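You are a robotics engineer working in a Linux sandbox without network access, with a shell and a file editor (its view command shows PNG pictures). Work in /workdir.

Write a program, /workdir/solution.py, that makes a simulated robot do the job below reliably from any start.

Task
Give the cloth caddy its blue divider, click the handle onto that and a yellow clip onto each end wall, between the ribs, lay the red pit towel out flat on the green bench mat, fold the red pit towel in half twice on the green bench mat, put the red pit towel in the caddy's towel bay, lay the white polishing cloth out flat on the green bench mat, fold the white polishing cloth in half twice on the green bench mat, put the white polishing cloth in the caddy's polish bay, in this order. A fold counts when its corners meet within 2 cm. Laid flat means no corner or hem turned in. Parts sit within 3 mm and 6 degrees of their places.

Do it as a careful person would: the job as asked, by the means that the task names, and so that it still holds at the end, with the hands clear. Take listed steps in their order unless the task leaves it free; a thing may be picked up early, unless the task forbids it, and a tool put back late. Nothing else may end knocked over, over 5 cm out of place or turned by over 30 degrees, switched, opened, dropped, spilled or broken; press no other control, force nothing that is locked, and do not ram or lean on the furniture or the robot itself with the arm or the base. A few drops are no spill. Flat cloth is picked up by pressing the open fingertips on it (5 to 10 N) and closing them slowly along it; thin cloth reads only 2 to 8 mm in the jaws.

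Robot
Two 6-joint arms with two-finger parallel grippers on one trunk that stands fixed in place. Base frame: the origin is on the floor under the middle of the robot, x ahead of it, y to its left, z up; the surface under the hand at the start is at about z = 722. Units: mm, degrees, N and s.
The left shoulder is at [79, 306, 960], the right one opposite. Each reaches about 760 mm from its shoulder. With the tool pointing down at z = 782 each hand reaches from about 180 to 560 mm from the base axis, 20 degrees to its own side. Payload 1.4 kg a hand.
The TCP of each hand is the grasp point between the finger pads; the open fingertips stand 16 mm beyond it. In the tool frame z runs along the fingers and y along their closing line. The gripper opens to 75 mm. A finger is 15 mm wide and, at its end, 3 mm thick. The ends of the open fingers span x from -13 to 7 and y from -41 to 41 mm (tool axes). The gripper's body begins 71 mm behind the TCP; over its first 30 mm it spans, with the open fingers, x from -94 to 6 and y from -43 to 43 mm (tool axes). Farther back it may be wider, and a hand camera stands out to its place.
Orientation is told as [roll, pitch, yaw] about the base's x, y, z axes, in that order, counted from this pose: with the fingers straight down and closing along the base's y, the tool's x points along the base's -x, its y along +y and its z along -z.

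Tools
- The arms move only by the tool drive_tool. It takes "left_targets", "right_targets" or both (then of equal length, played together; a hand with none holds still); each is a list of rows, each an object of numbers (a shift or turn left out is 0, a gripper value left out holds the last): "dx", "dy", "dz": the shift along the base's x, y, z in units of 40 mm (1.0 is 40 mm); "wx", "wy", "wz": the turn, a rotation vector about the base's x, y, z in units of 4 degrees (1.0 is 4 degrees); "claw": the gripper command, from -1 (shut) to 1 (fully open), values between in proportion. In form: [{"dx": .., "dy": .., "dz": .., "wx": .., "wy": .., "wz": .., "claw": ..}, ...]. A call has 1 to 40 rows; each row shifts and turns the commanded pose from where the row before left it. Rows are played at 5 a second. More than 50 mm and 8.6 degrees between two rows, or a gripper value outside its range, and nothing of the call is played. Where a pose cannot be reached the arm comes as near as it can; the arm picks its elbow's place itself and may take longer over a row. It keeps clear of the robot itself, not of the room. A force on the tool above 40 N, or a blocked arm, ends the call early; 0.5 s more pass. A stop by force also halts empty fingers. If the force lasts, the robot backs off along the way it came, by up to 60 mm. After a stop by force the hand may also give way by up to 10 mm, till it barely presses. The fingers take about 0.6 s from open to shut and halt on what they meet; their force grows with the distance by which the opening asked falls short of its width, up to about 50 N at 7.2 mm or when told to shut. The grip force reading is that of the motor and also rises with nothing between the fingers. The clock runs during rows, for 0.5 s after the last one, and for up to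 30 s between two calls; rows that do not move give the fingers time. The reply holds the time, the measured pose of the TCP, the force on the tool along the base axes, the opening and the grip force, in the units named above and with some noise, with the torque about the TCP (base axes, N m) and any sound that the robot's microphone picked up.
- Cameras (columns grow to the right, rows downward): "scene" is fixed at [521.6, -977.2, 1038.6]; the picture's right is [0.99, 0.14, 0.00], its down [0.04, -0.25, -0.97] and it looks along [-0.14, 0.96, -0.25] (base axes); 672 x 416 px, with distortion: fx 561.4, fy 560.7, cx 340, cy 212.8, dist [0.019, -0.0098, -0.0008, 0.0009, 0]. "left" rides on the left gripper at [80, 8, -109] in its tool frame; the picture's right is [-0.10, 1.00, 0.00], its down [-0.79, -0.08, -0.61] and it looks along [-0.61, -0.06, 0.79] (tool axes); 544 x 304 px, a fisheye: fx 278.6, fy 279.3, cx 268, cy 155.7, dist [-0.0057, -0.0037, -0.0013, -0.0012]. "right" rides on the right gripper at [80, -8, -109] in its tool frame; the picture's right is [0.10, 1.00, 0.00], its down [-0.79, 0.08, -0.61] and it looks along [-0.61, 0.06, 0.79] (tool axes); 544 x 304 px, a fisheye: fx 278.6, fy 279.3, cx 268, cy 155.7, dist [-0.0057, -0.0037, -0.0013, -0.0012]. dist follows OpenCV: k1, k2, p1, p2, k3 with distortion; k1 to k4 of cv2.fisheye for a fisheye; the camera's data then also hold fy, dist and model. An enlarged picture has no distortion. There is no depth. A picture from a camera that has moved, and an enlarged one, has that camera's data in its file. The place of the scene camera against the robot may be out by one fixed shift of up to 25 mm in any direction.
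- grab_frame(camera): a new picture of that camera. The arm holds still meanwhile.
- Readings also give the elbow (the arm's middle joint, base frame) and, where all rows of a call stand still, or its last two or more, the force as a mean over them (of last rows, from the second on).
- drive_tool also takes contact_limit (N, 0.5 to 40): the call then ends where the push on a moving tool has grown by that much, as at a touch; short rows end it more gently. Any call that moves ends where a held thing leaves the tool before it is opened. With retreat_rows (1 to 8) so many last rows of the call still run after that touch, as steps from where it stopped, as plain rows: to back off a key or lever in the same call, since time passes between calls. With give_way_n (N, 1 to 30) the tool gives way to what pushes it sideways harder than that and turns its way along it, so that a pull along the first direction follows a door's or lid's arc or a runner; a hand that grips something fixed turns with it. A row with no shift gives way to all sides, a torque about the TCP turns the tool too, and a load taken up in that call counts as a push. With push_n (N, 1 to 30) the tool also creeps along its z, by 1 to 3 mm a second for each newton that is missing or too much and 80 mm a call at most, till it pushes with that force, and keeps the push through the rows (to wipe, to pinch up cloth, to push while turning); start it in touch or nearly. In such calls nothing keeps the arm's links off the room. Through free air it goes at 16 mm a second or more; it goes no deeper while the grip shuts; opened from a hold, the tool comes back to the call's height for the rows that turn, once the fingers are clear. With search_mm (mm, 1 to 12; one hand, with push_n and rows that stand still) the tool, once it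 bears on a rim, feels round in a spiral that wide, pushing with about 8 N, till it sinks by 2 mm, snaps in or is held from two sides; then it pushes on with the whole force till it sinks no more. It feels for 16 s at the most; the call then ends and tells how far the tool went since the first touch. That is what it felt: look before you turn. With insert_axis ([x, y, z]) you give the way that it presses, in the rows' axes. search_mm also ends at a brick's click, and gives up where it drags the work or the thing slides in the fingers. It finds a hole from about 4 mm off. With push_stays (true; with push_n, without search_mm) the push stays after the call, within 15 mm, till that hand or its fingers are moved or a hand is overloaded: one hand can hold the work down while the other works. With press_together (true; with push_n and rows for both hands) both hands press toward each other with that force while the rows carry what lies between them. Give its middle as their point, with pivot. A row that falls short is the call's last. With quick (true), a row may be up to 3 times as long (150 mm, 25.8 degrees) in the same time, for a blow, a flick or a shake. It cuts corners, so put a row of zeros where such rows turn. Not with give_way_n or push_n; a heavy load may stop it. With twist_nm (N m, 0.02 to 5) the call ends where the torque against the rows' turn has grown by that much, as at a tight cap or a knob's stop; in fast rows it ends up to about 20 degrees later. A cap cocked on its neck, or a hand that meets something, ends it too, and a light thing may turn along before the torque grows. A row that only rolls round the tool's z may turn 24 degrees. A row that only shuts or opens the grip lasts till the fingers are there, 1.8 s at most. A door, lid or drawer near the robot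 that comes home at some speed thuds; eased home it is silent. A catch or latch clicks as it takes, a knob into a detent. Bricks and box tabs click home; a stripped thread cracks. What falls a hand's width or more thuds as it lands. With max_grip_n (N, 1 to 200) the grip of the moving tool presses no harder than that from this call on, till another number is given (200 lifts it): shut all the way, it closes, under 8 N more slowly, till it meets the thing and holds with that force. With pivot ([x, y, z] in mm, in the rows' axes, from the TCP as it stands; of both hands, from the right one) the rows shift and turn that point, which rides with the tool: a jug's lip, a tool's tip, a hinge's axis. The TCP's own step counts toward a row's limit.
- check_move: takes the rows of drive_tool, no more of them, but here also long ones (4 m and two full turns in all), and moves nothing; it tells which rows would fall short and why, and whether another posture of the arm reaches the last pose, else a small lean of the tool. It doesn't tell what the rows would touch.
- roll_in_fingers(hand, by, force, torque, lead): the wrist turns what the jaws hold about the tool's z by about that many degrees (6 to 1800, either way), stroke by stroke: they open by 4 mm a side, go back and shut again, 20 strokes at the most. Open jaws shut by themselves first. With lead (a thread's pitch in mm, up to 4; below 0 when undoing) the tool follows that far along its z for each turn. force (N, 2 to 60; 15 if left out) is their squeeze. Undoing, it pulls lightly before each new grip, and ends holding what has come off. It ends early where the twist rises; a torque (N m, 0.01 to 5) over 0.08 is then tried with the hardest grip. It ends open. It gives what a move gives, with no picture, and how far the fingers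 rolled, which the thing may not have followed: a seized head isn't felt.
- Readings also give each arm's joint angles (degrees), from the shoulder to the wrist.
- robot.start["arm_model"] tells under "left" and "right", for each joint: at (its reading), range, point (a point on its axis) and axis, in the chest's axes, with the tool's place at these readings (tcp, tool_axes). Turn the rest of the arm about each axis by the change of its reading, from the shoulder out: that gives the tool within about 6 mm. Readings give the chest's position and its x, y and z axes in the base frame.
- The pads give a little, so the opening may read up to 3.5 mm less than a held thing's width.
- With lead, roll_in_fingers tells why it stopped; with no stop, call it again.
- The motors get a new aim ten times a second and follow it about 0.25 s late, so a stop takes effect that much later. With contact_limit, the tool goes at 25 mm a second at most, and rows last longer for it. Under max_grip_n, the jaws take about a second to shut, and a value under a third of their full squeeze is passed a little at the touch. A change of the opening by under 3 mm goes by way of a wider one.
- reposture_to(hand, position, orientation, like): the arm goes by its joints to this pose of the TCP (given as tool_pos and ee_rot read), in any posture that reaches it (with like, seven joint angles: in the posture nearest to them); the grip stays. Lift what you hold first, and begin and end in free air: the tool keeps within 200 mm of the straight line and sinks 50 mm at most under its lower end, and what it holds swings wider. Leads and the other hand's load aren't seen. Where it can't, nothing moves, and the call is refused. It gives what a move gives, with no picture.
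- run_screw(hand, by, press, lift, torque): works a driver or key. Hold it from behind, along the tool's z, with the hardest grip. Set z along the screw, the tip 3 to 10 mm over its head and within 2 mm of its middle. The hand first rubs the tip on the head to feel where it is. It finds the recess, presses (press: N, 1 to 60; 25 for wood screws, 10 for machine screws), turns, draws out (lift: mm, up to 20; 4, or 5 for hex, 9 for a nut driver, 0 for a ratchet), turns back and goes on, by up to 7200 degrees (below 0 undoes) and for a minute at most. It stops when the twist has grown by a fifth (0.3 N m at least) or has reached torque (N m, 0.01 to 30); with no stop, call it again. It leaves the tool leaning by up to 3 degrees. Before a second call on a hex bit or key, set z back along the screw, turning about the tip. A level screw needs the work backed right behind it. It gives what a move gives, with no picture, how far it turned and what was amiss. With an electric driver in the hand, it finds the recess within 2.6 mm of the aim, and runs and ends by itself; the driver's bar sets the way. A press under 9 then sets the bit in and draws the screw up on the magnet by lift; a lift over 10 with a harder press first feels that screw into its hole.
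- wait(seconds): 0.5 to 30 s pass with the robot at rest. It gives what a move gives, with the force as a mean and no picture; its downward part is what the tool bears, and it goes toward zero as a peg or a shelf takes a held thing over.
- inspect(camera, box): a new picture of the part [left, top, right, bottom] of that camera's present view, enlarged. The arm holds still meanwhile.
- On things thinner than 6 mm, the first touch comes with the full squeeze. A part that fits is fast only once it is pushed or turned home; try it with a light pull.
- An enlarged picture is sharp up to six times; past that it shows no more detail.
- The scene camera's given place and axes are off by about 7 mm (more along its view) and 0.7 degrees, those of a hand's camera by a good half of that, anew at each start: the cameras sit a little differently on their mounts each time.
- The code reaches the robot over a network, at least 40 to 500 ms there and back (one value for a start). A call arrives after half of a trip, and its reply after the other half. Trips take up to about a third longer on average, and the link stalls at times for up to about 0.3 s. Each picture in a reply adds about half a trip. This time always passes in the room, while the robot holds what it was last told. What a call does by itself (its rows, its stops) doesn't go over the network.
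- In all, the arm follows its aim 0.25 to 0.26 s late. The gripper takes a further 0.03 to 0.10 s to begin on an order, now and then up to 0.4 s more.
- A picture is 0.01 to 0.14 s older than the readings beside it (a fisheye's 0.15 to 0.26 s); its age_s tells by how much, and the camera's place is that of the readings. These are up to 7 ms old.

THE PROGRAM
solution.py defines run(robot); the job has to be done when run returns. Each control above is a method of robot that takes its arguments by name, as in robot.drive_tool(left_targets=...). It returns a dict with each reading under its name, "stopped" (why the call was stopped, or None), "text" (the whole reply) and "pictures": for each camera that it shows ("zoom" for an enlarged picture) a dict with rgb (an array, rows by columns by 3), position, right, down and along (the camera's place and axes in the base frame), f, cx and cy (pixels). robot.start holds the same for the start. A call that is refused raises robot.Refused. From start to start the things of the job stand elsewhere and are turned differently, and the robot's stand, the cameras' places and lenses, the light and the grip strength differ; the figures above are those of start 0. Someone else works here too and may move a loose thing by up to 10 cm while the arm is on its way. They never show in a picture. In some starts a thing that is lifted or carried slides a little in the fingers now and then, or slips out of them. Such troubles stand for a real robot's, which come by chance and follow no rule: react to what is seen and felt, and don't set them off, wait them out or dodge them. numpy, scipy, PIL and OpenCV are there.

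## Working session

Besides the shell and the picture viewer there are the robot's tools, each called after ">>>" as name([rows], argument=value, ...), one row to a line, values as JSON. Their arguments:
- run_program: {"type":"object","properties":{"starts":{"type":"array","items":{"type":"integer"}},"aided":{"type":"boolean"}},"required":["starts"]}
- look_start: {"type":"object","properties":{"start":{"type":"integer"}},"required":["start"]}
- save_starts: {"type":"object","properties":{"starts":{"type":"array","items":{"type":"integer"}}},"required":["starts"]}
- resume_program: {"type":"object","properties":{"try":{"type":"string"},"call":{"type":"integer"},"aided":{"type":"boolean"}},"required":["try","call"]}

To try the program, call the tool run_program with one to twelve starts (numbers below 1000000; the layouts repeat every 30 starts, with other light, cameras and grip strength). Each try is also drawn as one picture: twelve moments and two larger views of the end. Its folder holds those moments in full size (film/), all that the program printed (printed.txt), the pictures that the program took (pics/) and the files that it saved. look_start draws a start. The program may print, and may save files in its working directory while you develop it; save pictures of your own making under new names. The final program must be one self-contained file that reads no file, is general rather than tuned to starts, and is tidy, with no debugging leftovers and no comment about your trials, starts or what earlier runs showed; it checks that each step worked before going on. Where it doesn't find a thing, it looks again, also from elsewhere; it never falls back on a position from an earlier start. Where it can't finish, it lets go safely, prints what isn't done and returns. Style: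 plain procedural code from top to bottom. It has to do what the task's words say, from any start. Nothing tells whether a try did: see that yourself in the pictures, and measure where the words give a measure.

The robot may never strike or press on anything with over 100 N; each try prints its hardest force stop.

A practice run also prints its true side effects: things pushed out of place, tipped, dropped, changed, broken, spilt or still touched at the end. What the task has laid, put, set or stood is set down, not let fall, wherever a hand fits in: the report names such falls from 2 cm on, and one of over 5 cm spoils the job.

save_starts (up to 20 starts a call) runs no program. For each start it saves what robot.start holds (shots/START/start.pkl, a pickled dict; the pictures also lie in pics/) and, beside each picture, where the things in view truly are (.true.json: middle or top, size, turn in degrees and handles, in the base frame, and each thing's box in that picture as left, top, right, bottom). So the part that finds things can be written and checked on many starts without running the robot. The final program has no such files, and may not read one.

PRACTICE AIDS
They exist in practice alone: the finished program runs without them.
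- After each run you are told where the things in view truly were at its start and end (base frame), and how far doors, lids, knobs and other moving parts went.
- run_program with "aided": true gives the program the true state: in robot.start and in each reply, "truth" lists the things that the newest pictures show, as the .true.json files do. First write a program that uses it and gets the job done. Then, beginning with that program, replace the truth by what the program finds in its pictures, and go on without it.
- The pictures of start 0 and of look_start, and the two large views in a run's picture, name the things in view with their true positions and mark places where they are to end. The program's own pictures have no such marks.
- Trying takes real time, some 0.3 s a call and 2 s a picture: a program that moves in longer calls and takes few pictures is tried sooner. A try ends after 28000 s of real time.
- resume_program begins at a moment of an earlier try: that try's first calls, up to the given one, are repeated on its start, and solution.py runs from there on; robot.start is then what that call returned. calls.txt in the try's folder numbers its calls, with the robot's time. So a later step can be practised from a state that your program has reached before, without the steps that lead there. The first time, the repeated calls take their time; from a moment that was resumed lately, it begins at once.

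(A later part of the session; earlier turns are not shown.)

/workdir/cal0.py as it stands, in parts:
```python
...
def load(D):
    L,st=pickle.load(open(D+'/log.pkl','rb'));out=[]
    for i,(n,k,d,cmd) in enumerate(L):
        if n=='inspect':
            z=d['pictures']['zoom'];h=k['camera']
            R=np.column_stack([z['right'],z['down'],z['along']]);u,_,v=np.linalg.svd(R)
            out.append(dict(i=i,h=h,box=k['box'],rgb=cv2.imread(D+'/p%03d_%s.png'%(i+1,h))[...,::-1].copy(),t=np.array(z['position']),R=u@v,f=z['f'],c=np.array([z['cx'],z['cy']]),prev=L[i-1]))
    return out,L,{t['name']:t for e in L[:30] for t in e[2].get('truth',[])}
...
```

View /workdir/v/a.png

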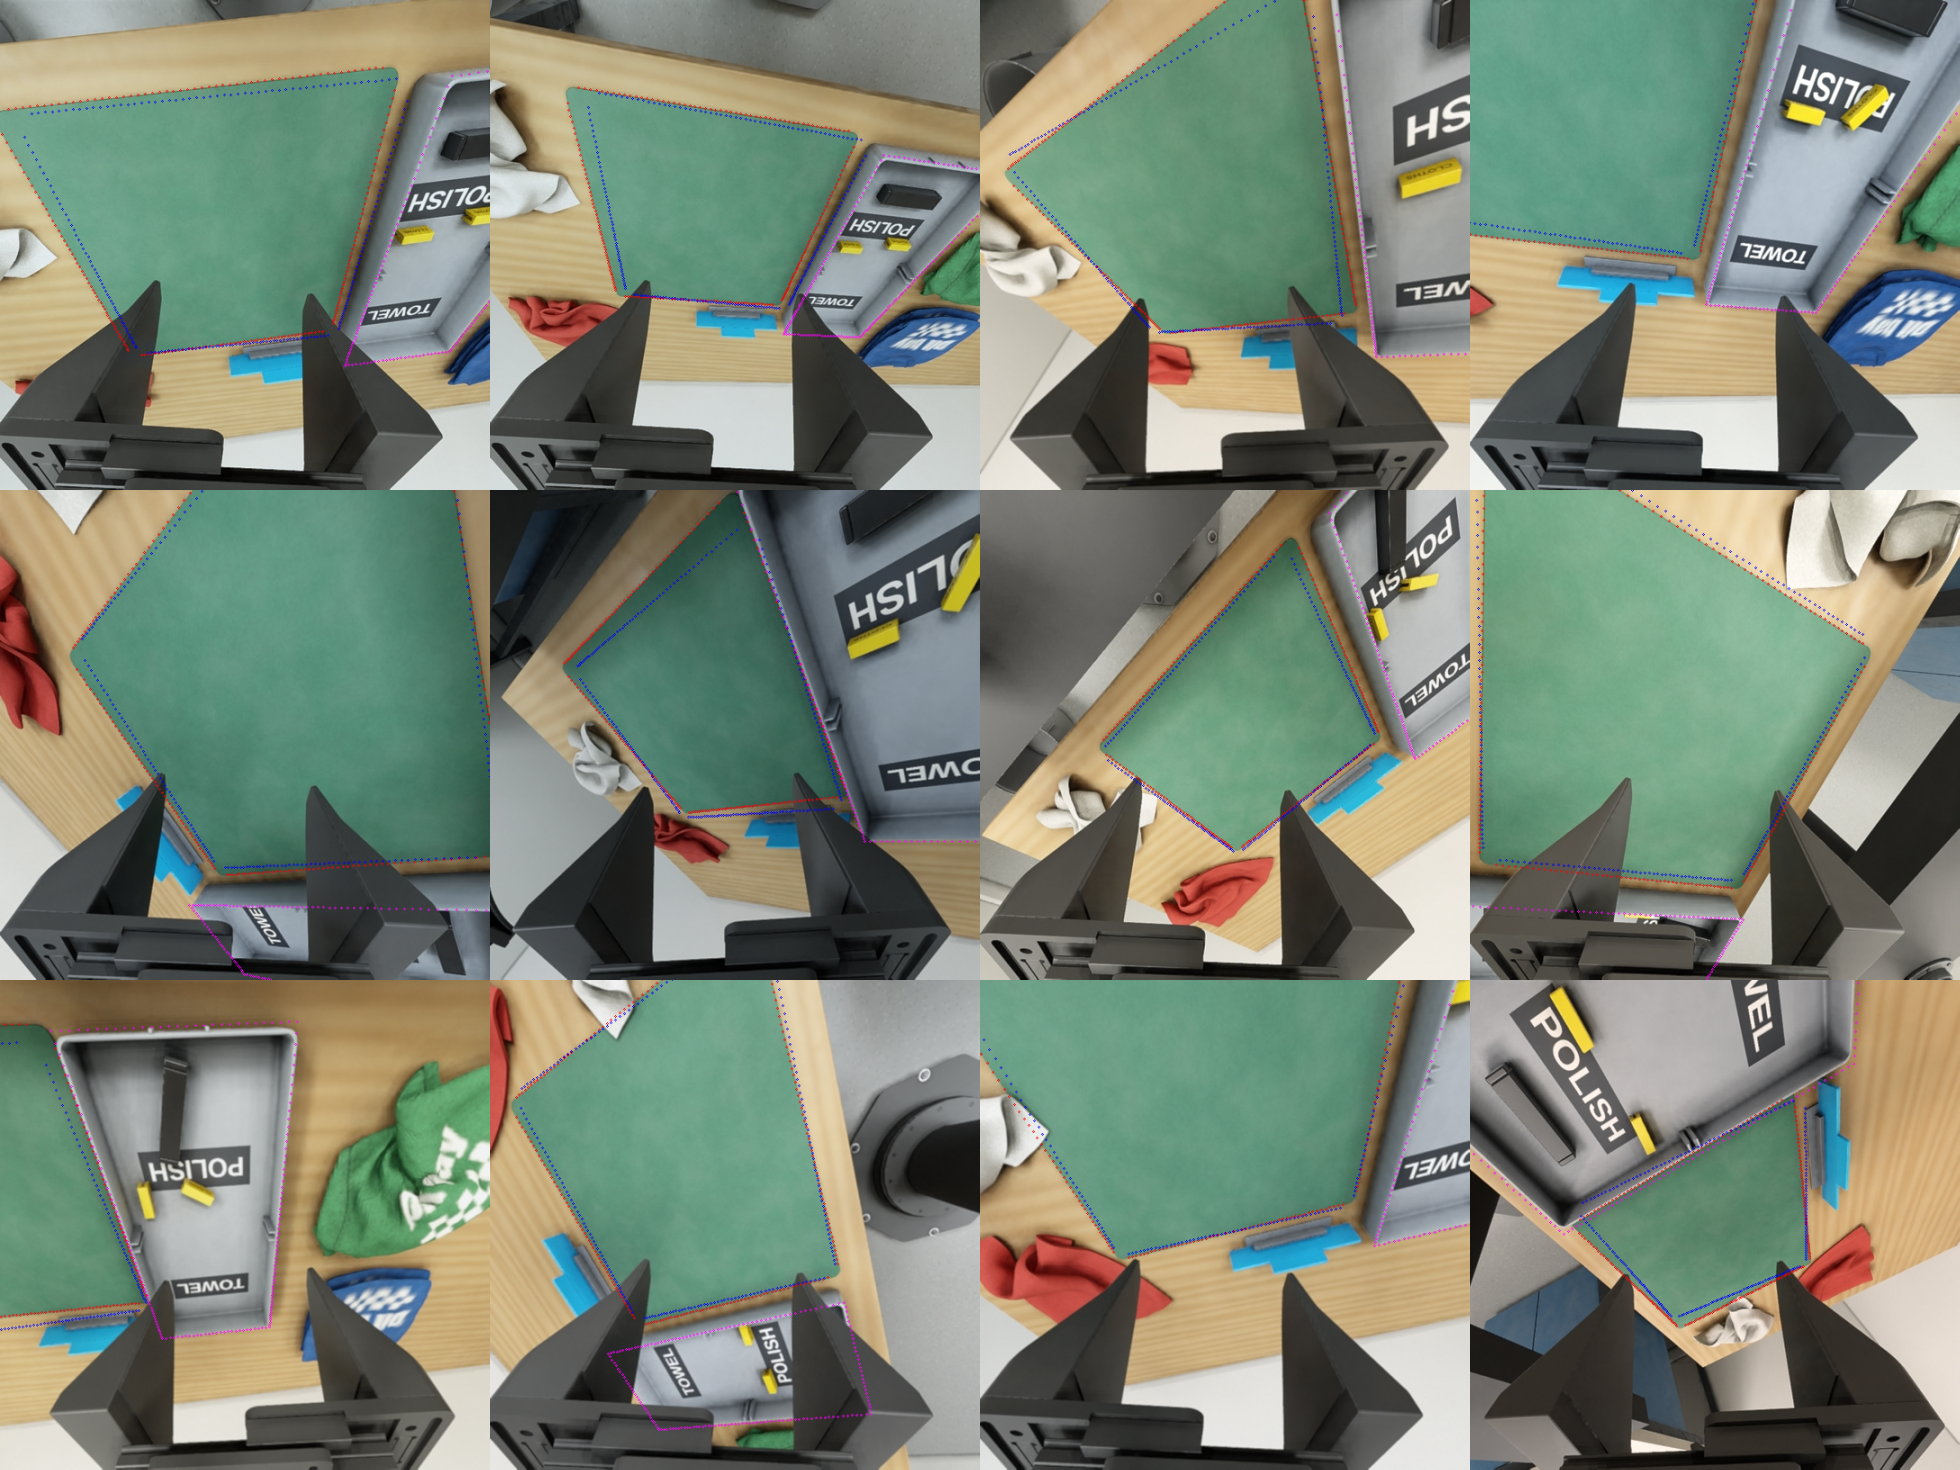

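```bash
cd /workdir && ls -la && cat src/p0_base.py
```

```text
total 188
drwxr-xr-x  8 agent agent   4096 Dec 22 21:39 .
drwxr-xr-x 22 root  root    4096 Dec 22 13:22 ..
-rw-r--r--  1 agent agent   2922 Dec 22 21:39 cal0.py
-rw-r--r--  1 agent agent   2534 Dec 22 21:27 mock.py
-rw-r--r--  1 agent agent    777 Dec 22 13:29 mont.py
drwxr-xr-x  2 agent agent   4096 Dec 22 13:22 pics
drwxr-xr-x 29 agent agent   4096 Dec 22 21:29 runs
drwxr-xr-x 32 agent agent   4096 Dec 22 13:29 shots
-rw-r--r--  1 agent agent  10201 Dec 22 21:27 solution.py
drwxr-xr-x  2 agent agent   4096 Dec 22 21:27 src
drwxr-xr-x  3 agent agent   4096 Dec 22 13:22 start0
-rw-r--r--  1 agent agent 108211 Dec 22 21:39 sysid.pkl
-rw-r--r--  1 agent agent    661 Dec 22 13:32 t1.py
-rw-r--r--  1 agent agent    735 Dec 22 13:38 t2.py
-rw-r--r--  1 agent agent    749 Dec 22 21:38 t3.py
-rw-r--r--  1 agent agent   1999 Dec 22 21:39 t4.py
-rw-r--r--  1 agent agent    917 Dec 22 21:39 t5.py
drwxr-xr-x  2 agent agent   4096 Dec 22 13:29 v
import numpy as np, pickle, time, os, cv2, threading, math
from scipy.spatial.transform import Rotation as Rot
LOG=[]
S={}
def log(*a):
    with open('log.txt','a') as f: print(*a,file=f)
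DOWN=np.diag([-1.,1,-1]); UP=np.array([0,0,1.])
SIDE={'left':1,'right':-1}
def rot(rpy): return Rot.from_euler('xyz',rpy,degrees=True).as_matrix()@DOWN
def rv(v): return cv2.Rodrigues(np.radians(np.array(v,float)))[0]
def vec(R): return Rot.from_matrix(R).as_rotvec(degrees=True)
def unit(v): v=np.array(v,float); return v/np.linalg.norm(v)
LIM=np.array([[-148,148],[-88,118],[2,175],[-88,88],[2,178],[-118,118]])
def ik(h,p,R):
    W=p-44.06*R[:,0]-166.3*R[:,2]-np.array([60,300*SIDE[h],960.])
    a=np.arctan2(W[1],W[0]); e=np.array([np.cos(a),np.sin(a),0]); n=np.array([-e[1],e[0],0])
    z=R[:,2]; t=np.arctan2(z@e,z[2])%(2*np.pi)
    r=W@e-20-74*np.sin(t); hh=W[2]-74*np.cos(t); d=np.hypot(r,hh)
    if d>516.1 or d<20: return None
    b=np.arccos((d*d-264**2-252.2**2)/(2*264*252.2))
    q2=np.arctan2(r,hh)-np.arctan2(252.2*np.sin(b),264+252.2*np.cos(b))
    q3=b+np.radians(13.77); q4=t-q2-q3
    q5=np.pi/2-np.arcsin(np.clip(z@n,-1,1))
    x0=e*np.cos(t)-UP*np.sin(t)
    q6=np.arctan2(np.cross(x0,R[:,0])@z,x0@R[:,0])
    return np.degrees([a,q2,q3,q4,q5,q6])
def fk(h,q):
    a,q2,q3,q4,q5,q6=np.radians(q); t=q2+q3+q4; f=q2+q3-np.radians(13.77)
    e=np.array([np.cos(a),np.sin(a),0]); n=np.array([-e[1],e[0],0])
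    W=np.array([60,300*SIDE[h],960.])+e*(20+264*np.sin(q2)+252.2*np.sin(f)+74*np.sin(t))+UP*(264*np.cos(q2)+252.2*np.cos(f)+74*np.cos(t))
    z=(e*np.sin(t)+UP*np.cos(t))*np.sin(q5)+n*np.cos(q5)
    x0=e*np.cos(t)-UP*np.sin(t); x=x0*np.cos(q6)+np.cross(z,x0)*np.sin(q6)
    return W+44.06*x+166.3*z,np.column_stack([x,np.cross(z,x),z])
def ok(h,p,R,m=4):
    q=ik(h,np.array(p,float),R)
    return q is not None and q[2]>45 and np.all(q>LIM[:,0]+m) and np.all(q<LIM[:,1]-m)
def azim(h,p): return np.degrees(np.arctan2(p[1]-300*SIDE[h],p[0]-60))
def orient(h,p,spin,tilt0=0):
    for t in sorted(range(-40,100,2),key=lambda t:abs(t-tilt0)):
        R=rv([0,0,azim(h,p)])@rv([0,-t,0])@rot([0,0,spin])
        if ok(h,p,R): return R
    raise ValueError(('unreachable',h,p,spin))
def at(h,p,spin=0,tilt=0): return np.array(p,float),orient(h,p,spin,tilt)
def call(name,**k):
    t=time.time()
    r=getattr(S['robot'],name)(**k)
    d={a:b for a,b in r.items() if a!='pictures'}
    d['pictures']={c:{a:b for a,b in p.items() if a!='rgb'} for c,p in r.get('pictures',{}).items()}
    for c,p in r.get('pictures',{}).items(): cv2.imwrite('p%03d_%s.png'%(len(LOG)+1,k.get('camera')),p['rgb'][...,::-1])
    LOG.append((name,k,d,dict(S['cmd'])))
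    if 'left_tool_pos' in r:
        S['last']=r
        for h in SIDE:
          if h+'_targets' in k: log(len(LOG),'real %.1f'%(time.time()-t),h,*[r.get(x) for x in ('time_s',h+'_tool_pos',h+'_wrist_force',h+'_opening',h+'_grasp_force')],'cmd',S['cmd'][h][0].round(1),[l for l in r['text'].split('\n') if not l.startswith(('left_','right_','chest','time','left joints','right joints','stops so'))])
    if 'truth' in r: S['truth'].update({t['name']:t for t in r['truth']})
    return r
def pose(h): return np.array(S['last'][h+'_tool_pos']),rot(S['last'][h+'_ee_rot'])
def row(a,b): return dict(zip(['dx','dy','dz','wx','wy','wz'],[float(x) for x in list((b[0]-a[0])/40)+list(vec(b[1]@a[1].T)/4)]))
def rows_to(h,p=None,R=None,claw=None,step=35,turn=7,n=None,joint=False):
    p0,R0=S['cmd'][h]
    p=p0 if p is None else np.array(p,float); R=R0 if R is None else R
    d=p-p0; w=vec(R@R0.T)
    n=n or int(max(np.linalg.norm(d)/step,np.linalg.norm(w)/turn))+1
    P=[(p0+d*i/n,rv(w*i/n)@R0) for i in range(n+1)]
    if joint or not all(ok(h,*x,m=0.5) for x in P[1:-1]):
        qa,qb=ik(h,p0,R0),ik(h,p,R)
        for n in range(n,n+60):
            P=[fk(h,qa+(qb-qa)*i/n) for i in range(n+1)]
            if all(np.linalg.norm(a[0]-b[0])<max(step*1.2,10) and np.linalg.norm(vec(a[1]@b[1].T))<8.4 for a,b in zip(P,P[1:])): break
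    rows=[row(a,b) for a,b in zip(P,P[1:])]
    if claw is not None:
        for i in range(n): rows[i]['claw']=float(np.clip((S['claw'][h]+(claw-S['claw'][h])*(i+1)/n)/37.5-1,-1,1))
        S['claw'][h]=claw
    S['cmd'][h]=(p,R)
    return rows
def play2(rows,**k):
    n=max(map(len,rows.values()))
    for i in range(0,n,40):
        r=call('drive_tool',**{h+'_targets':(rows[h]+[{}]*n)[:n][i:i+40] for h in rows},**k)
        if r['stopped'] or 'out of reach' in r['text']:
            for h in rows: S['cmd'][h]=pose(h)
            break
    for h in rows:
        if np.linalg.norm(S['cmd'][h][0]-pose(h)[0])>40: S['cmd'][h]=pose(h); log('RESYNC')
    return r
def play(h,rows,**k): return play2({h:rows},**k)
def go(h,p=None,R=None,claw=None,step=35,turn=7,n=None,joint=False,**k): return play(h,rows_to(h,p,R,claw,step,turn,n,joint),**k)
def init(robot):
    S.update(robot=robot,last=robot.start,truth={t['name']:t for t in robot.start.get('truth',[])})
    if 'left_tool_pos' not in robot.start: S['last']=robot.wait(seconds=0.5)
    S['cmd']={h:pose(h) for h in SIDE}; S['claw']={h:S['last'][h+'_opening'] for h in SIDE}
def dump(): pickle.dump((LOG,{k:v for k,v in S['robot'].start.items() if k!='pictures'}),open('log.pkl','wb'))
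def run(robot):
    def dog(): log('WATCHDOG'); dump(); os._exit(3)
    t=threading.Timer(LIMIT,dog); t.daemon=True; t.start()
    init(robot)
    try: main()
    finally: dump(); t.cancel()
```

```bash
cd /workdir && cat src/e2.py && cat mock.py && cat cal0.py && cat t5.py && cat mont.py
```

```text
LIMIT=620
def main():
    n=int(os.getcwd().split('start')[-1]); log(time.strftime('%X'))
    if n>=30: calib(n)
    else: cloth(n)
    log(time.strftime('%X'))
def calib(n):
    rng=np.random.default_rng(n)
    mat=np.array(S['truth']['green bench mat']['top']); cad=np.array(S['truth']['cloth caddy']['centre'])
    go('left',[300,350,950],rot([0,0,0]))
    for h in ('right','left'):
        k=0
        for _ in range(3000):
            c=mat+[0,60,0] if h=='right' else cad+[0,-70,-20]
            p=c+rng.uniform([-170,-150,0],[170,150,0])+[0,0,rng.uniform(125,300)]
            R=rv([0,0,azim(h,p)])@rv([rng.uniform(-20,20),rng.uniform(-25,25),0])@rot([0,0,rng.uniform(-100,100)])
            cam=p+R@[80,0,-109]; al=R@[-.3,0,.95]; hit=cam+al*(724-cam[2])/al[2]
            if not ok(h,p,R,8) or np.any(np.abs(hit-c)[:2]>[170,170]): continue
            k+=1
            play(h,rows_to(h,p,R,joint=True)+[{}]*2)
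            call('inspect',camera=h,box=[90,0,454,200])
            if k<2: call('grab_frame',camera=h); call('inspect',camera=h,box=[150,0,394,200]); call('inspect',camera=h,box=[110,0,434,60])
            call('wait',seconds=0.5)
            if k%4==0:
                for i in range(8):
                    q=ik(h,*S['cmd'][h])+rng.normal(size=6)*[.7,1.2,1,1.5,1,1]
                    if ok(h,*fk(h,q)): go(h,*fk(h,q),n=2)
                call('wait',seconds=1)
            if k==22: break
        for c in (40,10,0,75):
            go(h,claw=c,n=3);call('inspect',camera=h,box=[170,60,370,260])
        go(h,[300,350*SIDE[h],980],rot([0,0,0]),joint=True)
    call('grab_frame',camera='scene')
def corners(N): return np.array(S['truth'][N]['own_corners'])
def top(h,mat,N):
    go(h,*at(h,mat+[60,0,235],0,10),75,step=45)
    call('inspect',camera=h,box=[110,0,434,60]); log(S['truth'][N])
def lay(h,mat,L,spin):
    a=mat+[110,-120,L+10]; b=mat+[-110,110,35]
    play(h,rows_to(h,*at(h,a,spin))+rows_to(h,*at(h,a+[-10,10,-50],spin),step=30)+rows_to(h,*at(h,b,spin),step=30)+rows_to(h,claw=40,n=1)+rows_to(h,b+[-20,20,90]))
def pinch(h,N,i,inset,gap):
    C=corners(N); cen=np.array(S['truth'][N]['centre'])
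    d=unit((cen-C[i])*[1,1,0]); g=C[i]+inset*d; g[2]=740
    spin=(np.degrees(np.arctan2(d[1],d[0]))-azim(h,g)+90)%180-90
    R=orient(h,g,spin); g=g-R@[-3,0,16]*[1,1,0]
    play(h,rows_to(h,g+45*UP,R,gap,joint=True)+rows_to(h,g+10*UP,step=12))
    g=g+(S['cmd'][h][0]-pose(h)[0])*[1,1,0]
    play(h,rows_to(h,g-14*UP,step=5)+[{}]+rows_to(h,claw=0,n=5)+[{}]*2+rows_to(h,g+50*UP,step=25))
    return spin
def airgrab(h,c,hang):
    o='left' if h=='right' else 'right'
    g=c+[0,0,18]; R=orient(h,g,0,66); g=g+R[:,2]*0
    play(h,rows_to(h,g-R[:,2]*80,R,70,joint=True)+rows_to(h,g,step=20))
    e=g-pose(h)[0]
    call('inspect',camera=h,box=[150,30,394,274])
    play(h,rows_to(h,g+e*.8,n=1)+rows_to(h,claw=0,n=3)+[{}])
def cloth(n):
    h='right'; k=[2,6,20,1,9,5,12,3].index(n); N=['white polishing cloth','red pit towel'][k//4]; k%=4
    mat=np.array(S['truth']['green bench mat']['top'])
    go('left',*at('left',mat+[-130,230,250],0,50),joint=True)
    inset,gap=[(25,30),(32,40),(22,50),(28,22)][k]
    if N[0]=='w':
        g=np.array(S['truth'][N]['centre'])
        go(h,*at(h,[g[0],g[1],830]),60)
        play(h,rows_to(h,[g[0],g[1],738],step=20)+rows_to(h,claw=0,n=3)+[{}]+rows_to(h,[g[0]+30,g[1]+50,950]))
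        call('grab_frame',camera='left');C=corners(N); i=np.argmin(C[:,2])
        lay(h,mat,950-C[i,2],0); top(h,mat,N)
    else: i=0; go(h,*at(h,[480,-400,900]))
    for rep in range(2):
        for t in range(3):
            spin=pinch(h,N,i,inset+6*t,gap+6*t)
            if S['last']['right_opening']>0.8: break
            call('inspect',camera=h,box=[170,20,370,220]); log('MISS')
        p=[mat[0]-40,mat[1]+20,1150]
        play(h,rows_to(h,*at(h,p,spin),step=45)+[{}])
        call('inspect',camera='left',box=[110,0,434,304]); log(S['truth'][N])
        C=corners(N); a=i; i=np.argmin(C[:,2])
        if rep==0: lay(h,mat,1150-C[i,2],spin); top(h,mat,N)
    cen=np.array(S['truth'][N]['centre']); toleft=unit(([60,300,0]-cen)*[1,1,0])
    b=max([(a+1)%4,(a+3)%4],key=lambda j:(C[j]-cen)@toleft)
    airgrab('left',C[b],cen)
    call('grab_frame',camera='scene'); log(S['truth'][N])
    def both(c,half,tilt,n):
        return {x:rows_to(x,*at(x,c+[0,SIDE[x]*half,0],{'left':-30,'right':spin}[x],tilt),n=n,step=42) for x in SIDE}
    play2(both(mat+[-40,0,330],115,45,14))
    call('grab_frame',camera='scene'); log(S['truth'][N])
    play2(both(mat+[130,0,310],115,45,8))
    play2(both(mat+[-120,0,45],115,10,16))
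    call('grab_frame',camera='scene')
    play2({x:rows_to(x,claw=30,n=2)+rows_to(x,S['cmd'][x][0]+[-30,10*SIDE[x],70]) for x in SIDE})
    go('left',[300,200,950],rot([0,0,0]),joint=True)
    top(h,mat,N)
"""Dry run of solution.py against a kinematic stand-in (no physics, stale pictures)."""
import sys,os,pickle,json,time,copy,traceback,numpy as np
from scipy.spatial.transform import Rotation as Rot
class Robot:
    class Refused(Exception): pass
    def __init__(s,n):
        s.start=pickle.load(open(f'/workdir/shots/{n%30}/start.pkl','rb'));th={}
        for c in ['scene','left','right']:
            for t in json.load(open(f'/workdir/shots/{n%30}/pics/000_{c}.true.json'))['things']: th[(t['name'],str(t.get('centre')))]=t
        s.start['truth']=list(th.values());s.st={k:copy.deepcopy(v) for k,v in s.start.items() if k!='pictures'};s.n=0;s.low=1e9
    def reply(s): s.n+=1;return dict(copy.deepcopy(s.st),pictures={})
    def wait(s,seconds): s.st['time_s']+=seconds;return s.reply()
    def drive_tool(s,**k):
        ns={len(k[h+'_targets']) for h in('left','right') if h+'_targets' in k};assert len(ns)==1 and 1<=min(ns)<=40,ns
        json.dumps(k);q=3 if k.get('quick') else 1
        for h in('left','right'):
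            for r in k.get(h+'_targets',[]):
                d=40*np.array([r.get(a,0) for a in('dx','dy','dz')],float);w=4*np.array([r.get(a,0) for a in('wx','wy','wz')],float)
                assert np.linalg.norm(d)<=50*q and np.linalg.norm(w)<=8.6*q and abs(r.get('claw',0))<=1,(d,w)
                s.st[h+'_tool_pos']=list(s.st[h+'_tool_pos']+d);s.low=min(s.low,s.st[h+'_tool_pos'][2])
                s.st[h+'_ee_rot']=list((Rot.from_rotvec(w,degrees=True)*Rot.from_euler('xyz',s.st[h+'_ee_rot'],degrees=True)).as_euler('xyz',degrees=True))
                if 'claw' in r: s.st[h+'_opening']=max(3,37.5*(r['claw']+1))
        s.st['time_s']+=.2*min(ns)+.8
        return s.reply()
    def grab_frame(s,camera): s.n+=1;return dict(stopped=None,text='',truth=s.st['truth'],pictures={camera:s.start['pictures'][camera]})
    def inspect(s,camera,box):
        p=dict(s.start['pictures'][camera],rgb=np.zeros((544,544,3),np.uint8),f=300.,cx=270.,cy=300.);[p.pop(k) for k in('fy','dist','model')]
        s.n+=1;return dict(stopped=None,text='',truth=s.st['truth'],pictures={'zoom':p})
for n in map(int,sys.argv[1:]):
    d=f'/tmp/mock_start{n}';os.system(f'rm -rf {d}; mkdir -p {d}');os.chdir(d);G={'__name__':'solution'};t=time.time()
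    exec(compile(open('/workdir/solution.py').read(),'/workdir/solution.py','exec'),G);r=Robot(n)
    try: G['run'](r)
    except Exception: traceback.print_exc()
    print(n,'calls',r.n,'sim s',round(r.st['time_s']),'lowest',round(r.low),'cpu',round(time.time()-t,1))
exec(open('/workdir/src/p0_base.py').read())
from scipy import ndimage
from mont import mont
np.set_printoptions(suppress=True,linewidth=200,precision=2,floatmode='fixed')
def load(D):
    L,st=pickle.load(open(D+'/log.pkl','rb'));out=[]
    for i,(n,k,d,cmd) in enumerate(L):
        if n=='inspect':
            z=d['pictures']['zoom'];h=k['camera']
            R=np.column_stack([z['right'],z['down'],z['along']]);u,_,v=np.linalg.svd(R)
            out.append(dict(i=i,h=h,box=k['box'],rgb=cv2.imread(D+'/p%03d_%s.png'%(i+1,h))[...,::-1].copy(),t=np.array(z['position']),R=u@v,f=z['f'],c=np.array([z['cx'],z['cy']]),prev=L[i-1]))
    return out,L,{t['name']:t for e in L[:30] for t in e[2].get('truth',[])}
def proj(c,P):
    X=(np.asarray(P,float)-c['t'])@c['R'];return X[...,:2]/np.maximum(X[...,2:],1)*c['f']+c['c']
def back(c,uv,z):
    d=np.c_[(np.atleast_2d(uv)-c['c'])/c['f'],np.ones(len(np.atleast_2d(uv)))]@c['R'].T
    return c['t']+d*((z-c['t'][2])/d[:,2])[:,None]
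def rect(cx,cy,sx,sy,z,m,step=6):
    P=[];N=[]
    for n,t,a,b in(((1,0),(0,1),sx,sy),((-1,0),(0,1),sx,sy),((0,1),(1,0),sy,sx),((0,-1),(1,0),sy,sx)):
        for s in np.linspace(-b/2+m,b/2-m,int(b/step)):
            P.append([cx+n[0]*a/2+t[0]*s,cy+n[1]*a/2+t[1]*s,z]);N.append([*n,0])
    return np.array(P),np.array(N,float)
def search(c,F,P,N,rng,thr):
    uv=proj(c,P);T=proj(c,P+np.cross(UP,N))-uv;T/=np.linalg.norm(T,axis=1)[:,None]+1e-9;n=T[:,::-1]*[1,-1]
    n*=np.sign(((proj(c,P+N)-uv)*n).sum(1))[:,None]
    s=np.arange(-rng-2,rng+2.01,.5);G=(uv[:,None]+n[:,None]*s[None,:,None]).astype(np.float32)
    v=cv2.remap(F,G[...,0],G[...,1],cv2.INTER_LINEAR,borderValue=np.nan)
    g=np.nan_to_num(v[:,:-4]-v[:,4:],nan=0);s=s[2:-2];k=np.argmax(g[:,1:-1],1)+1;r=np.arange(len(k))
    a,b,d=g[r,k-1],g[r,k],g[r,k+1];o=s[k]+.25*(a-d)/np.minimum(a-2*b+d,-1e-9)
    good=(b>thr)&(a>0)&(d>0)&(b>=a)&(b>=d)
    return good,uv+n*o[:,None],n
def solve(c,c0,P,U,n,sig):
    for it in range(5):
        r=((proj(c,P)-U)*n).sum(1);J=np.zeros((len(P),6))
        for j in range(6):
            d=np.zeros(6);d[j]=.01;J[:,j]=(((proj(dict(c,t=c['t']+d[:3],R=rv(d[3:])@c['R']),P)-U)*n).sum(1)-r)/.01
        w=1/(1+(r/sig)**2)**2/sig**2;W=np.diag(1/np.array([20,20,20,5,5,5.])**2);e=np.r_[c['t']-c0['t'],vec(c['R']@c0['R'].T)]
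        H=J.T@(J*w[:,None])*.2+W;d=-np.linalg.solve(H,.2*J.T@(w*r)+W@e);c=dict(c,t=c['t']+d[:3],R=rv(d[3:])@c['R'])
    return c,r,np.linalg.inv(H)
def green(rgb):
    f=rgb.astype(np.float32);g=(f[...,1]-f[...,0])/(f.sum(2)+30)*3
    bad=cv2.dilate(cv2.morphologyEx((f.max(2)<75).astype(np.uint8),cv2.MORPH_OPEN,np.ones((4,4))),np.ones((5,5)))>0
    g[bad|(f[...,2]>f[...,1]+25)]=np.nan;return g
def ortho(c,x0,x1,y0,y1,z,s):
    X,Y=np.meshgrid(np.arange(x0,x1,1/s),np.arange(y1,y0,-1/s));G=proj(c,np.dstack([X,Y,X*0+z])).astype(np.float32)
    return cv2.remap(c['rgb'],G[...,0],G[...,1],cv2.INTER_CUBIC)[...,::-1].copy()
exec(open('/workdir/cal0.py').read())
ims=[];O=[]
for s in (30,31,37,54):
    V,L,T=load(f'runs/006_start{s}');mat=T['green bench mat']['top'];cad=T['cloth caddy']['centre']
    P,N=rect(mat[0],mat[1],316,326,724,15)
    for c0 in [v for v in V if v['box'][0]==90][::5]:
        c=c0;F=green(c['rgb'])
        for rng,sig in((40,12),(20,4),(8,1.5),(3,.6)):
            g,U,n=search(c,F,P,N,rng,.2);c,r,C=solve(c,c0,P[g],U[g],n[g],sig)
        if s in(30,54):print(s,c['h'],g.sum(),np.median(abs(r)).round(2),c['t']-c0['t'],vec(c0['R'].T@c['R']),np.sqrt(np.diag(C))[:3])
        im=c['rgb'][...,::-1].copy()
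        for u in proj(c,P): cv2.circle(im,tuple(map(int,u)),1,(0,0,255))
        for u in proj(c,rect(cad[0],cad[1],357,178,766,0)[0]): cv2.circle(im,tuple(map(int,u)),1,(255,0,255))
        for u in proj(c0,P): cv2.circle(im,tuple(map(int,u)),1,(255,0,0))
        ims.append(im)
mont(ims[::3],'v/a.png',4,.9)
import sys,cv2,numpy as np
def mont(ims,out,cols=3,scale=1.0,labels=None):
    ims=[cv2.imread(i) if isinstance(i,str) else i for i in ims]
    ims=[cv2.resize(i,None,fx=scale,fy=scale,interpolation=cv2.INTER_AREA if scale<1 else cv2.INTER_CUBIC) for i in ims]
    h=max(i.shape[0] for i in ims);w=max(i.shape[1] for i in ims)
    rows=(len(ims)+cols-1)//cols
    M=np.zeros((rows*h,cols*w,3),np.uint8)
    for k,i in enumerate(ims):
        i=i.copy()
        if labels: cv2.putText(i,str(labels[k]),(4,14),cv2.FONT_HERSHEY_SIMPLEX,0.45,(0,255,255),1)
        M[k//cols*h:k//cols*h+i.shape[0],k%cols*w:k%cols*w+i.shape[1]]=i
    cv2.imwrite(out,M)
if __name__=='__main__':
    mont(sys.argv[4:],sys.argv[1],int(sys.argv[2]),float(sys.argv[3]),[a[-22:] for a in sys.argv[4:]])
```

View /workdir/start0/pics/000_scene.png

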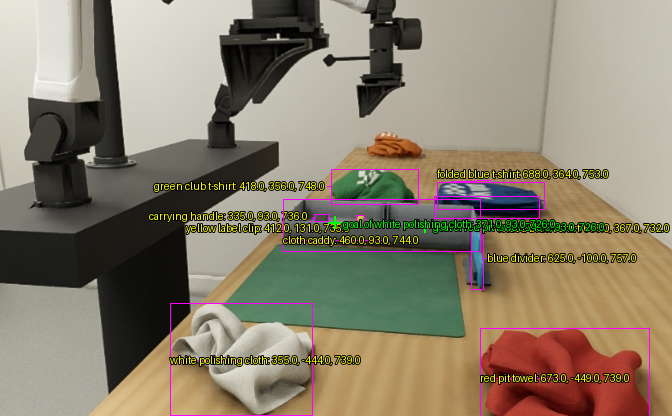

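```bash
cd /workdir && python3 -c "
import json
for t in json.load(open('shots/0/pics/000_scene.true.json'))['things']: print(t)
print({k:v for k,v in json.load(open('shots/0/pics/000_scene.true.json')).items() if k!='things'})
"; ls runs; ls runs/003_start0 runs/003_start0/pics; ls runs/006_start9; cat runs/006_start9/log.txt | cut -c1-330 | head -30
```

```text
{'name': 'blue divider', 'centre': [625.0, -100.0, 757.0], 'size': [171.0, 4.0, 62.0], 'yaw': -90.0, 'tilt': 0, 'foot_top_z': [726.0, 788.0], 'box': [471, 227, 483, 289]}
{'name': 'carrying handle', 'centre': [335.0, 93.0, 736.0], 'size': [82.0, 20.0, 20.0], 'yaw': -90.0, 'tilt': 0, 'foot_top_z': [726.0, 746.0], 'box': [314, 214, 328, 221]}
{'name': 'yellow label clip', 'centre': [412.0, 131.0, 735.0], 'size': [36.0, 11.0, 18.0], 'yaw': -90.0, 'tilt': 0, 'foot_top_z': [726.0, 744.0], 'box': [356, 215, 364, 223]}
{'name': 'yellow label clip', 'centre': [426.0, 54.0, 735.0], 'size': [36.0, 11.0, 18.0], 'yaw': 91.0, 'tilt': 0, 'foot_top_z': [726.0, 744.0]}
{'name': 'red pit towel', 'centre': [673.0, -449.0, 739.0], 'corners': [[705.0, -522.0, 725.0], [764.0, -389.0, 745.0], [642.0, -322.0, 726.0], [612.0, -538.0, 728.0]], 'top_z': 770.0, 'own_corners': [[630.0, -424.0, 725.0], [612.0, -538.0, 728.0], [759.0, -400.0, 725.0], [642.0, -322.0, 726.0]], 'lies_open': 0.4, 'box': [480, 328, 649, 426]}
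{'name': 'green bench mat', 'top': [435.0, -175.0, 724.0], 'size': [326.0, 316.0], 'yaw': -90.0}
{'name': "caddy's towel bay", 'top': [549.0, 93.0, 726.0], 'size': [168.0, 166.0], 'yaw': -90.0}
{'name': 'white polishing cloth', 'centre': [355.0, -444.0, 739.0], 'corners': [[367.0, -520.0, 741.0], [412.0, -513.0, 723.0], [404.0, -357.0, 723.0], [276.0, -385.0, 742.0]], 'top_z': 777.0, 'own_corners': [[276.0, -385.0, 742.0], [272.0, -447.0, 736.0], [431.0, -481.0, 723.0], [404.0, -357.0, 723.0]], 'lies_open': 0.25, 'box': [170, 303, 312, 415]}
{'name': "caddy's polish bay", 'top': [371.0, 93.0, 726.0], 'size': [168.0, 166.0], 'yaw': -90.0}
{'name': 'green club t-shirt', 'centre': [418.0, 356.0, 748.0], 'corners': [[321.0, 308.0, 733.0], [526.0, 266.0, 727.0], [507.0, 407.0, 734.0], [304.0, 436.0, 744.0]], 'top_z': 805.0, 'own_corners': [[524.0, 305.0, 724.0], [429.0, 400.0, 724.0], [426.0, 369.0, 728.0], [461.0, 267.0, 723.0]], 'lies_open': 0.22, 'neck': [352.0, 372.0, 726.0], 'box': [331, 169, 418, 204]}
{'name': 'folded blue t-shirt', 'centre': [688.0, 364.0, 753.0], 'size': [215.0, 244.0, 21.0], 'yaw': -89.0, 'tilt': 0, 'foot_top_z': [743.0, 763.0], 'box': [437, 182, 544, 209]}
{'name': 'folded blue t-shirt', 'centre': [685.0, 367.0, 732.0], 'size': [215.0, 244.0, 21.0], 'yaw': -91.0, 'tilt': 0, 'foot_top_z': [720.0, 744.0], 'box': [434, 196, 539, 218]}
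{'name': 'cloth caddy', 'centre': [460.0, 93.0, 744.0], 'size': [178.0, 363.0, 44.0], 'yaw': -90.0, 'tilt': 0, 'foot_top_z': [722.0, 766.0], 'box': [283, 199, 480, 251]}
{'time_s': 0.0}
003_start0
004_start2
004_start20
004_start6
004_start9
005_start12
005_start2
005_start20
005_start30
005_start31
005_start37
005_start5
005_start54
005_start6
005_start9
006_start1
006_start12
006_start2
006_start20
006_start3
006_start30
006_start31
006_start37
006_start5
006_start54
006_start6
006_start9
runs/003_start0:
calls.txt
film
film.png
log.pkl
pics
printed.txt
solution.py

runs/003_start0/pics:
000_left.json
000_left.png
000_right.json
000_right.png
000_scene.json
000_scene.png
002_left.json
002_left.png
003_zoom.json
003_zoom.png
017_left.json
017_left.png
018_zoom.json
018_zoom.png
021_left.json
021_left.png
022_zoom.json
022_zoom.png
026_right.json
026_right.png
027_zoom.json
027_zoom.png
028_zoom.json
028_zoom.png
030_zoom.json
030_zoom.png
032_right.json
032_right.png
033_zoom.json
033_zoom.png
036_right.json
036_right.png
037_zoom.json
037_zoom.png
calls.txt
film
film.png
log.pkl
log.txt
p006_left.png
p009_right.png
p013_left.png
p015_left.png
p017_scene.png
p019_scene.png
p022_scene.png
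p026_right.png
pics
printed.txt
solution.py
21:29:15
1 real 2.0 left 2.8 [302.1, 60.0, 968.5] [1.7, -1.2, 1.5] 75.0 0.1 cmd [305.  55. 974.] []
2 real 2.2 right 4.9 [481.3, -397.3, 899.5] [-6.2, 2.2, -2.1] 74.9 0.2 cmd [ 480. -400.  900.] []
3 real 2.6 right 6.9 [542.7, -393.4, 766.5] [0.7, -1.6, 1.2] 30.2 0.0 cmd [ 539.9 -389.6  750. ] []
4 real 16.2 right 11.7 [532.3, -387.2, 769.0] [0.2, 0.0, -3.0] 3.4 53.1 cmd [ 537.  -385.8  790. ] []
5 real 11.2 right 14.7 [397.8, -153.9, 1151.3] [-2.2, -2.3, -3.7] 3.5 52.9 cmd [ 395. -155. 1150.] []
{'name': 'red pit towel', 'centre': [430.0, -163.0, 1050.0], 'corners': [[455.0, -245.0, 1037.0], [504.0, -204.0, 1003.0], [459.0, -90.0, 982.0], [364.0, -137.0, 967.0]], 'top_z': 1136.0, 'own_corners': [[362.0, -154.0, 1081.0], [419.0, -195.0, 992.0], [471.0, -192.0, 924.0], [364.0, -137.0, 967.0]], 'lies_open': 0.17}
7 real 17.7 right 20.8 [307.4, -46.2, 836.6] [0.3, -1.4, -1.3] 40.2 0.0 cmd [305. -45. 849.] []
8 real 3.8 right 22.5 [503.3, -168.3, 962.2] [-3.8, -2.0, -1.6] 74.7 0.1 cmd [ 495. -175.  959.] []
{'name': 'red pit towel', 'centre': [454.0, -176.0, 735.0], 'corners': [[446.0, -311.0, 727.0], [605.0, -208.0, 732.0], [362.0, -89.0, 740.0], [330.0, -96.0, 739.0]], 'top_z': 762.0, 'own_corners': [[331.0, -155.0, 729.0], [446.0, -311.0, 727.0], [593.0, -230.0, 733.0], [408.0, -241.0, 727.0]], 'lies_open': 0.51}
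10 real 2.6 right 25.0 [570.6, -220.1, 765.4] [1.6, 0.0, 1.5] 29.4 0.0 cmd [ 564.2 -220.3  750. ] []
11 real 26.1 right 35.0 [553.6, -218.2, 768.5] [-0.1, 0.6, -1.8] 2.2 53.1 cmd [ 557.8 -220.5  790. ] []
12 real 7.6 right 37.5 [401.7, -153.0, 1138.9] [0.2, -1.7, -2.8] 2.2 53.4 cmd [ 395. -155. 1150.] []
{'name': 'red pit towel', 'centre': [397.0, -152.0, 972.0], 'corners': [[393.0, -205.0, 905.0], [479.0, -152.0, 1073.0], [392.0, -82.0, 877.0], [348.0, -96.0, 862.0]], 'top_z': 1125.0, 'own_corners': [[357.0, -160.0, 822.0], [451.0, -114.0, 996.0], [479.0, -152.0, 1073.0], [414.0, -180.0, 851.0]], 'lies_open': 0.14}
14 real 6.6 left 40.2 [445.9, -105.0, 1007.1] [-3.5, 4.5, -1.5] 72.1 0.0 cmd [ 451. -114. 1014.] []
16 real 5.6 left 42.6 [454.2, -116.7, 1024.3] [-2.5, 3.7, -1.8] 0.1 41.0 cmd [ 455.1 -121.2 1019.5] []
{'name': 'red pit towel', 'centre': [390.0, -157.0, 971.0], 'corners': [[391.0, -211.0, 933.0], [479.0, -160.0, 1075.0], [381.0, -85.0, 867.0], [348.0, -146.0, 823.0]], 'top_z': 1125.0, 'own_corners': [[348.0, -146.0, 823.0], [456.0, -140.0, 990.0], [479.0, -160.0, 1075.0], [385.0, -197.0, 852.0]], 'lies_open': 0.14}
18 real 8.7 left 46.1 [396.5, -61.5, 1037.3] [0.9, 0.4, -3.2] 0.1 40.8 cmd [ 395.  -60. 1054.] []
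18 real 8.7 right 46.1 [392.4, -288.0, 1047.2] [5.1, 0.9, 1.9] 2.2 53.0 cmd [ 395. -290. 1054.] []
{'name': 'red pit towel', 'centre': [389.0, -286.0, 876.0], 'corners': [[379.0, -338.0, 839.0], [476.0, -305.0, 989.0], [393.0, -214.0, 768.0], [349.0, -309.0, 808.0]], 'top_z': 1029.0, 'own_corners': [[352.0, -273.0, 727.0], [462.0, -292.0, 900.0], [476.0, -305.0, 989.0], [381.0, -326.0, 758.0]], 'lies_open': 0.13}
20 real 6.1 left 48.4 [554.2, -57.8, 1032.3] [-6.9, 6.2, -3.4] 0.1 41.1 cmd [ 565.  -60. 1034.] []
20 real 6.1 right 48.4 [561.8, -292.0, 1034.8] [-5.0, -0.4, -3.1] 2.2 52.6 cmd [ 565. -290. 1034.] []
21 real 9.8 left 52.2 [322.5, -66.4, 780.7] [0.2, 0.1, 1.6] 0.1 40.0 cmd [315. -60. 769.] []
21 real 9.8 right 52.2 [318.9, -285.9, 774.0] [0.4, 1.0, 1.9] 2.2 52.6 cmd [ 315. -290.  769.] []
23 real 5.6 left 54.2 [294.0, -58.7, 834.5] [2.6, -3.9, 0.4] 29.9 0.2 cmd [285. -50. 839.] []
23 real 5.6 right 54.2 [294.9, -299.9, 834.8] [1.7, 0.6, 0.4] 29.9 0.0 cmd [ 285. -300.  839.] []
24 real 2.7 left 57.4 [306.6, 198.9, 946.1] [4.0, -1.0, 1.4] 29.9 0.1 cmd [300. 200. 950.] []
25 real 3.2 right 59.4 [507.0, -171.7, 959.9] [-4.6, -2.5, -1.9] 75.0 0.1 cmd [ 495. -175.  959.] []
{'name': 'red pit towel', 'centre': [435.0, -266.0, 741.0], 'corners': [[340.0, -351.0, 725.0], [534.0, -337.0, 727.0], [533.0, -197.0, 727.0], [295.0, -267.0, 751.0]], 'top_z': 773.0, 'own_corners': [[506.0, -261.0, 729.0], [342.0, -296.0, 728.0], [340.0, -351.0, 725.0], [534.0, -337.0, 727.0]], 'lies_open': 0.36}
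21:31:58
```

```bash
cd /workdir && python3 mont.py v/a.png 3 1.0 runs/003_start0/pics/*_zoom.png
```

```text
(no output)
```

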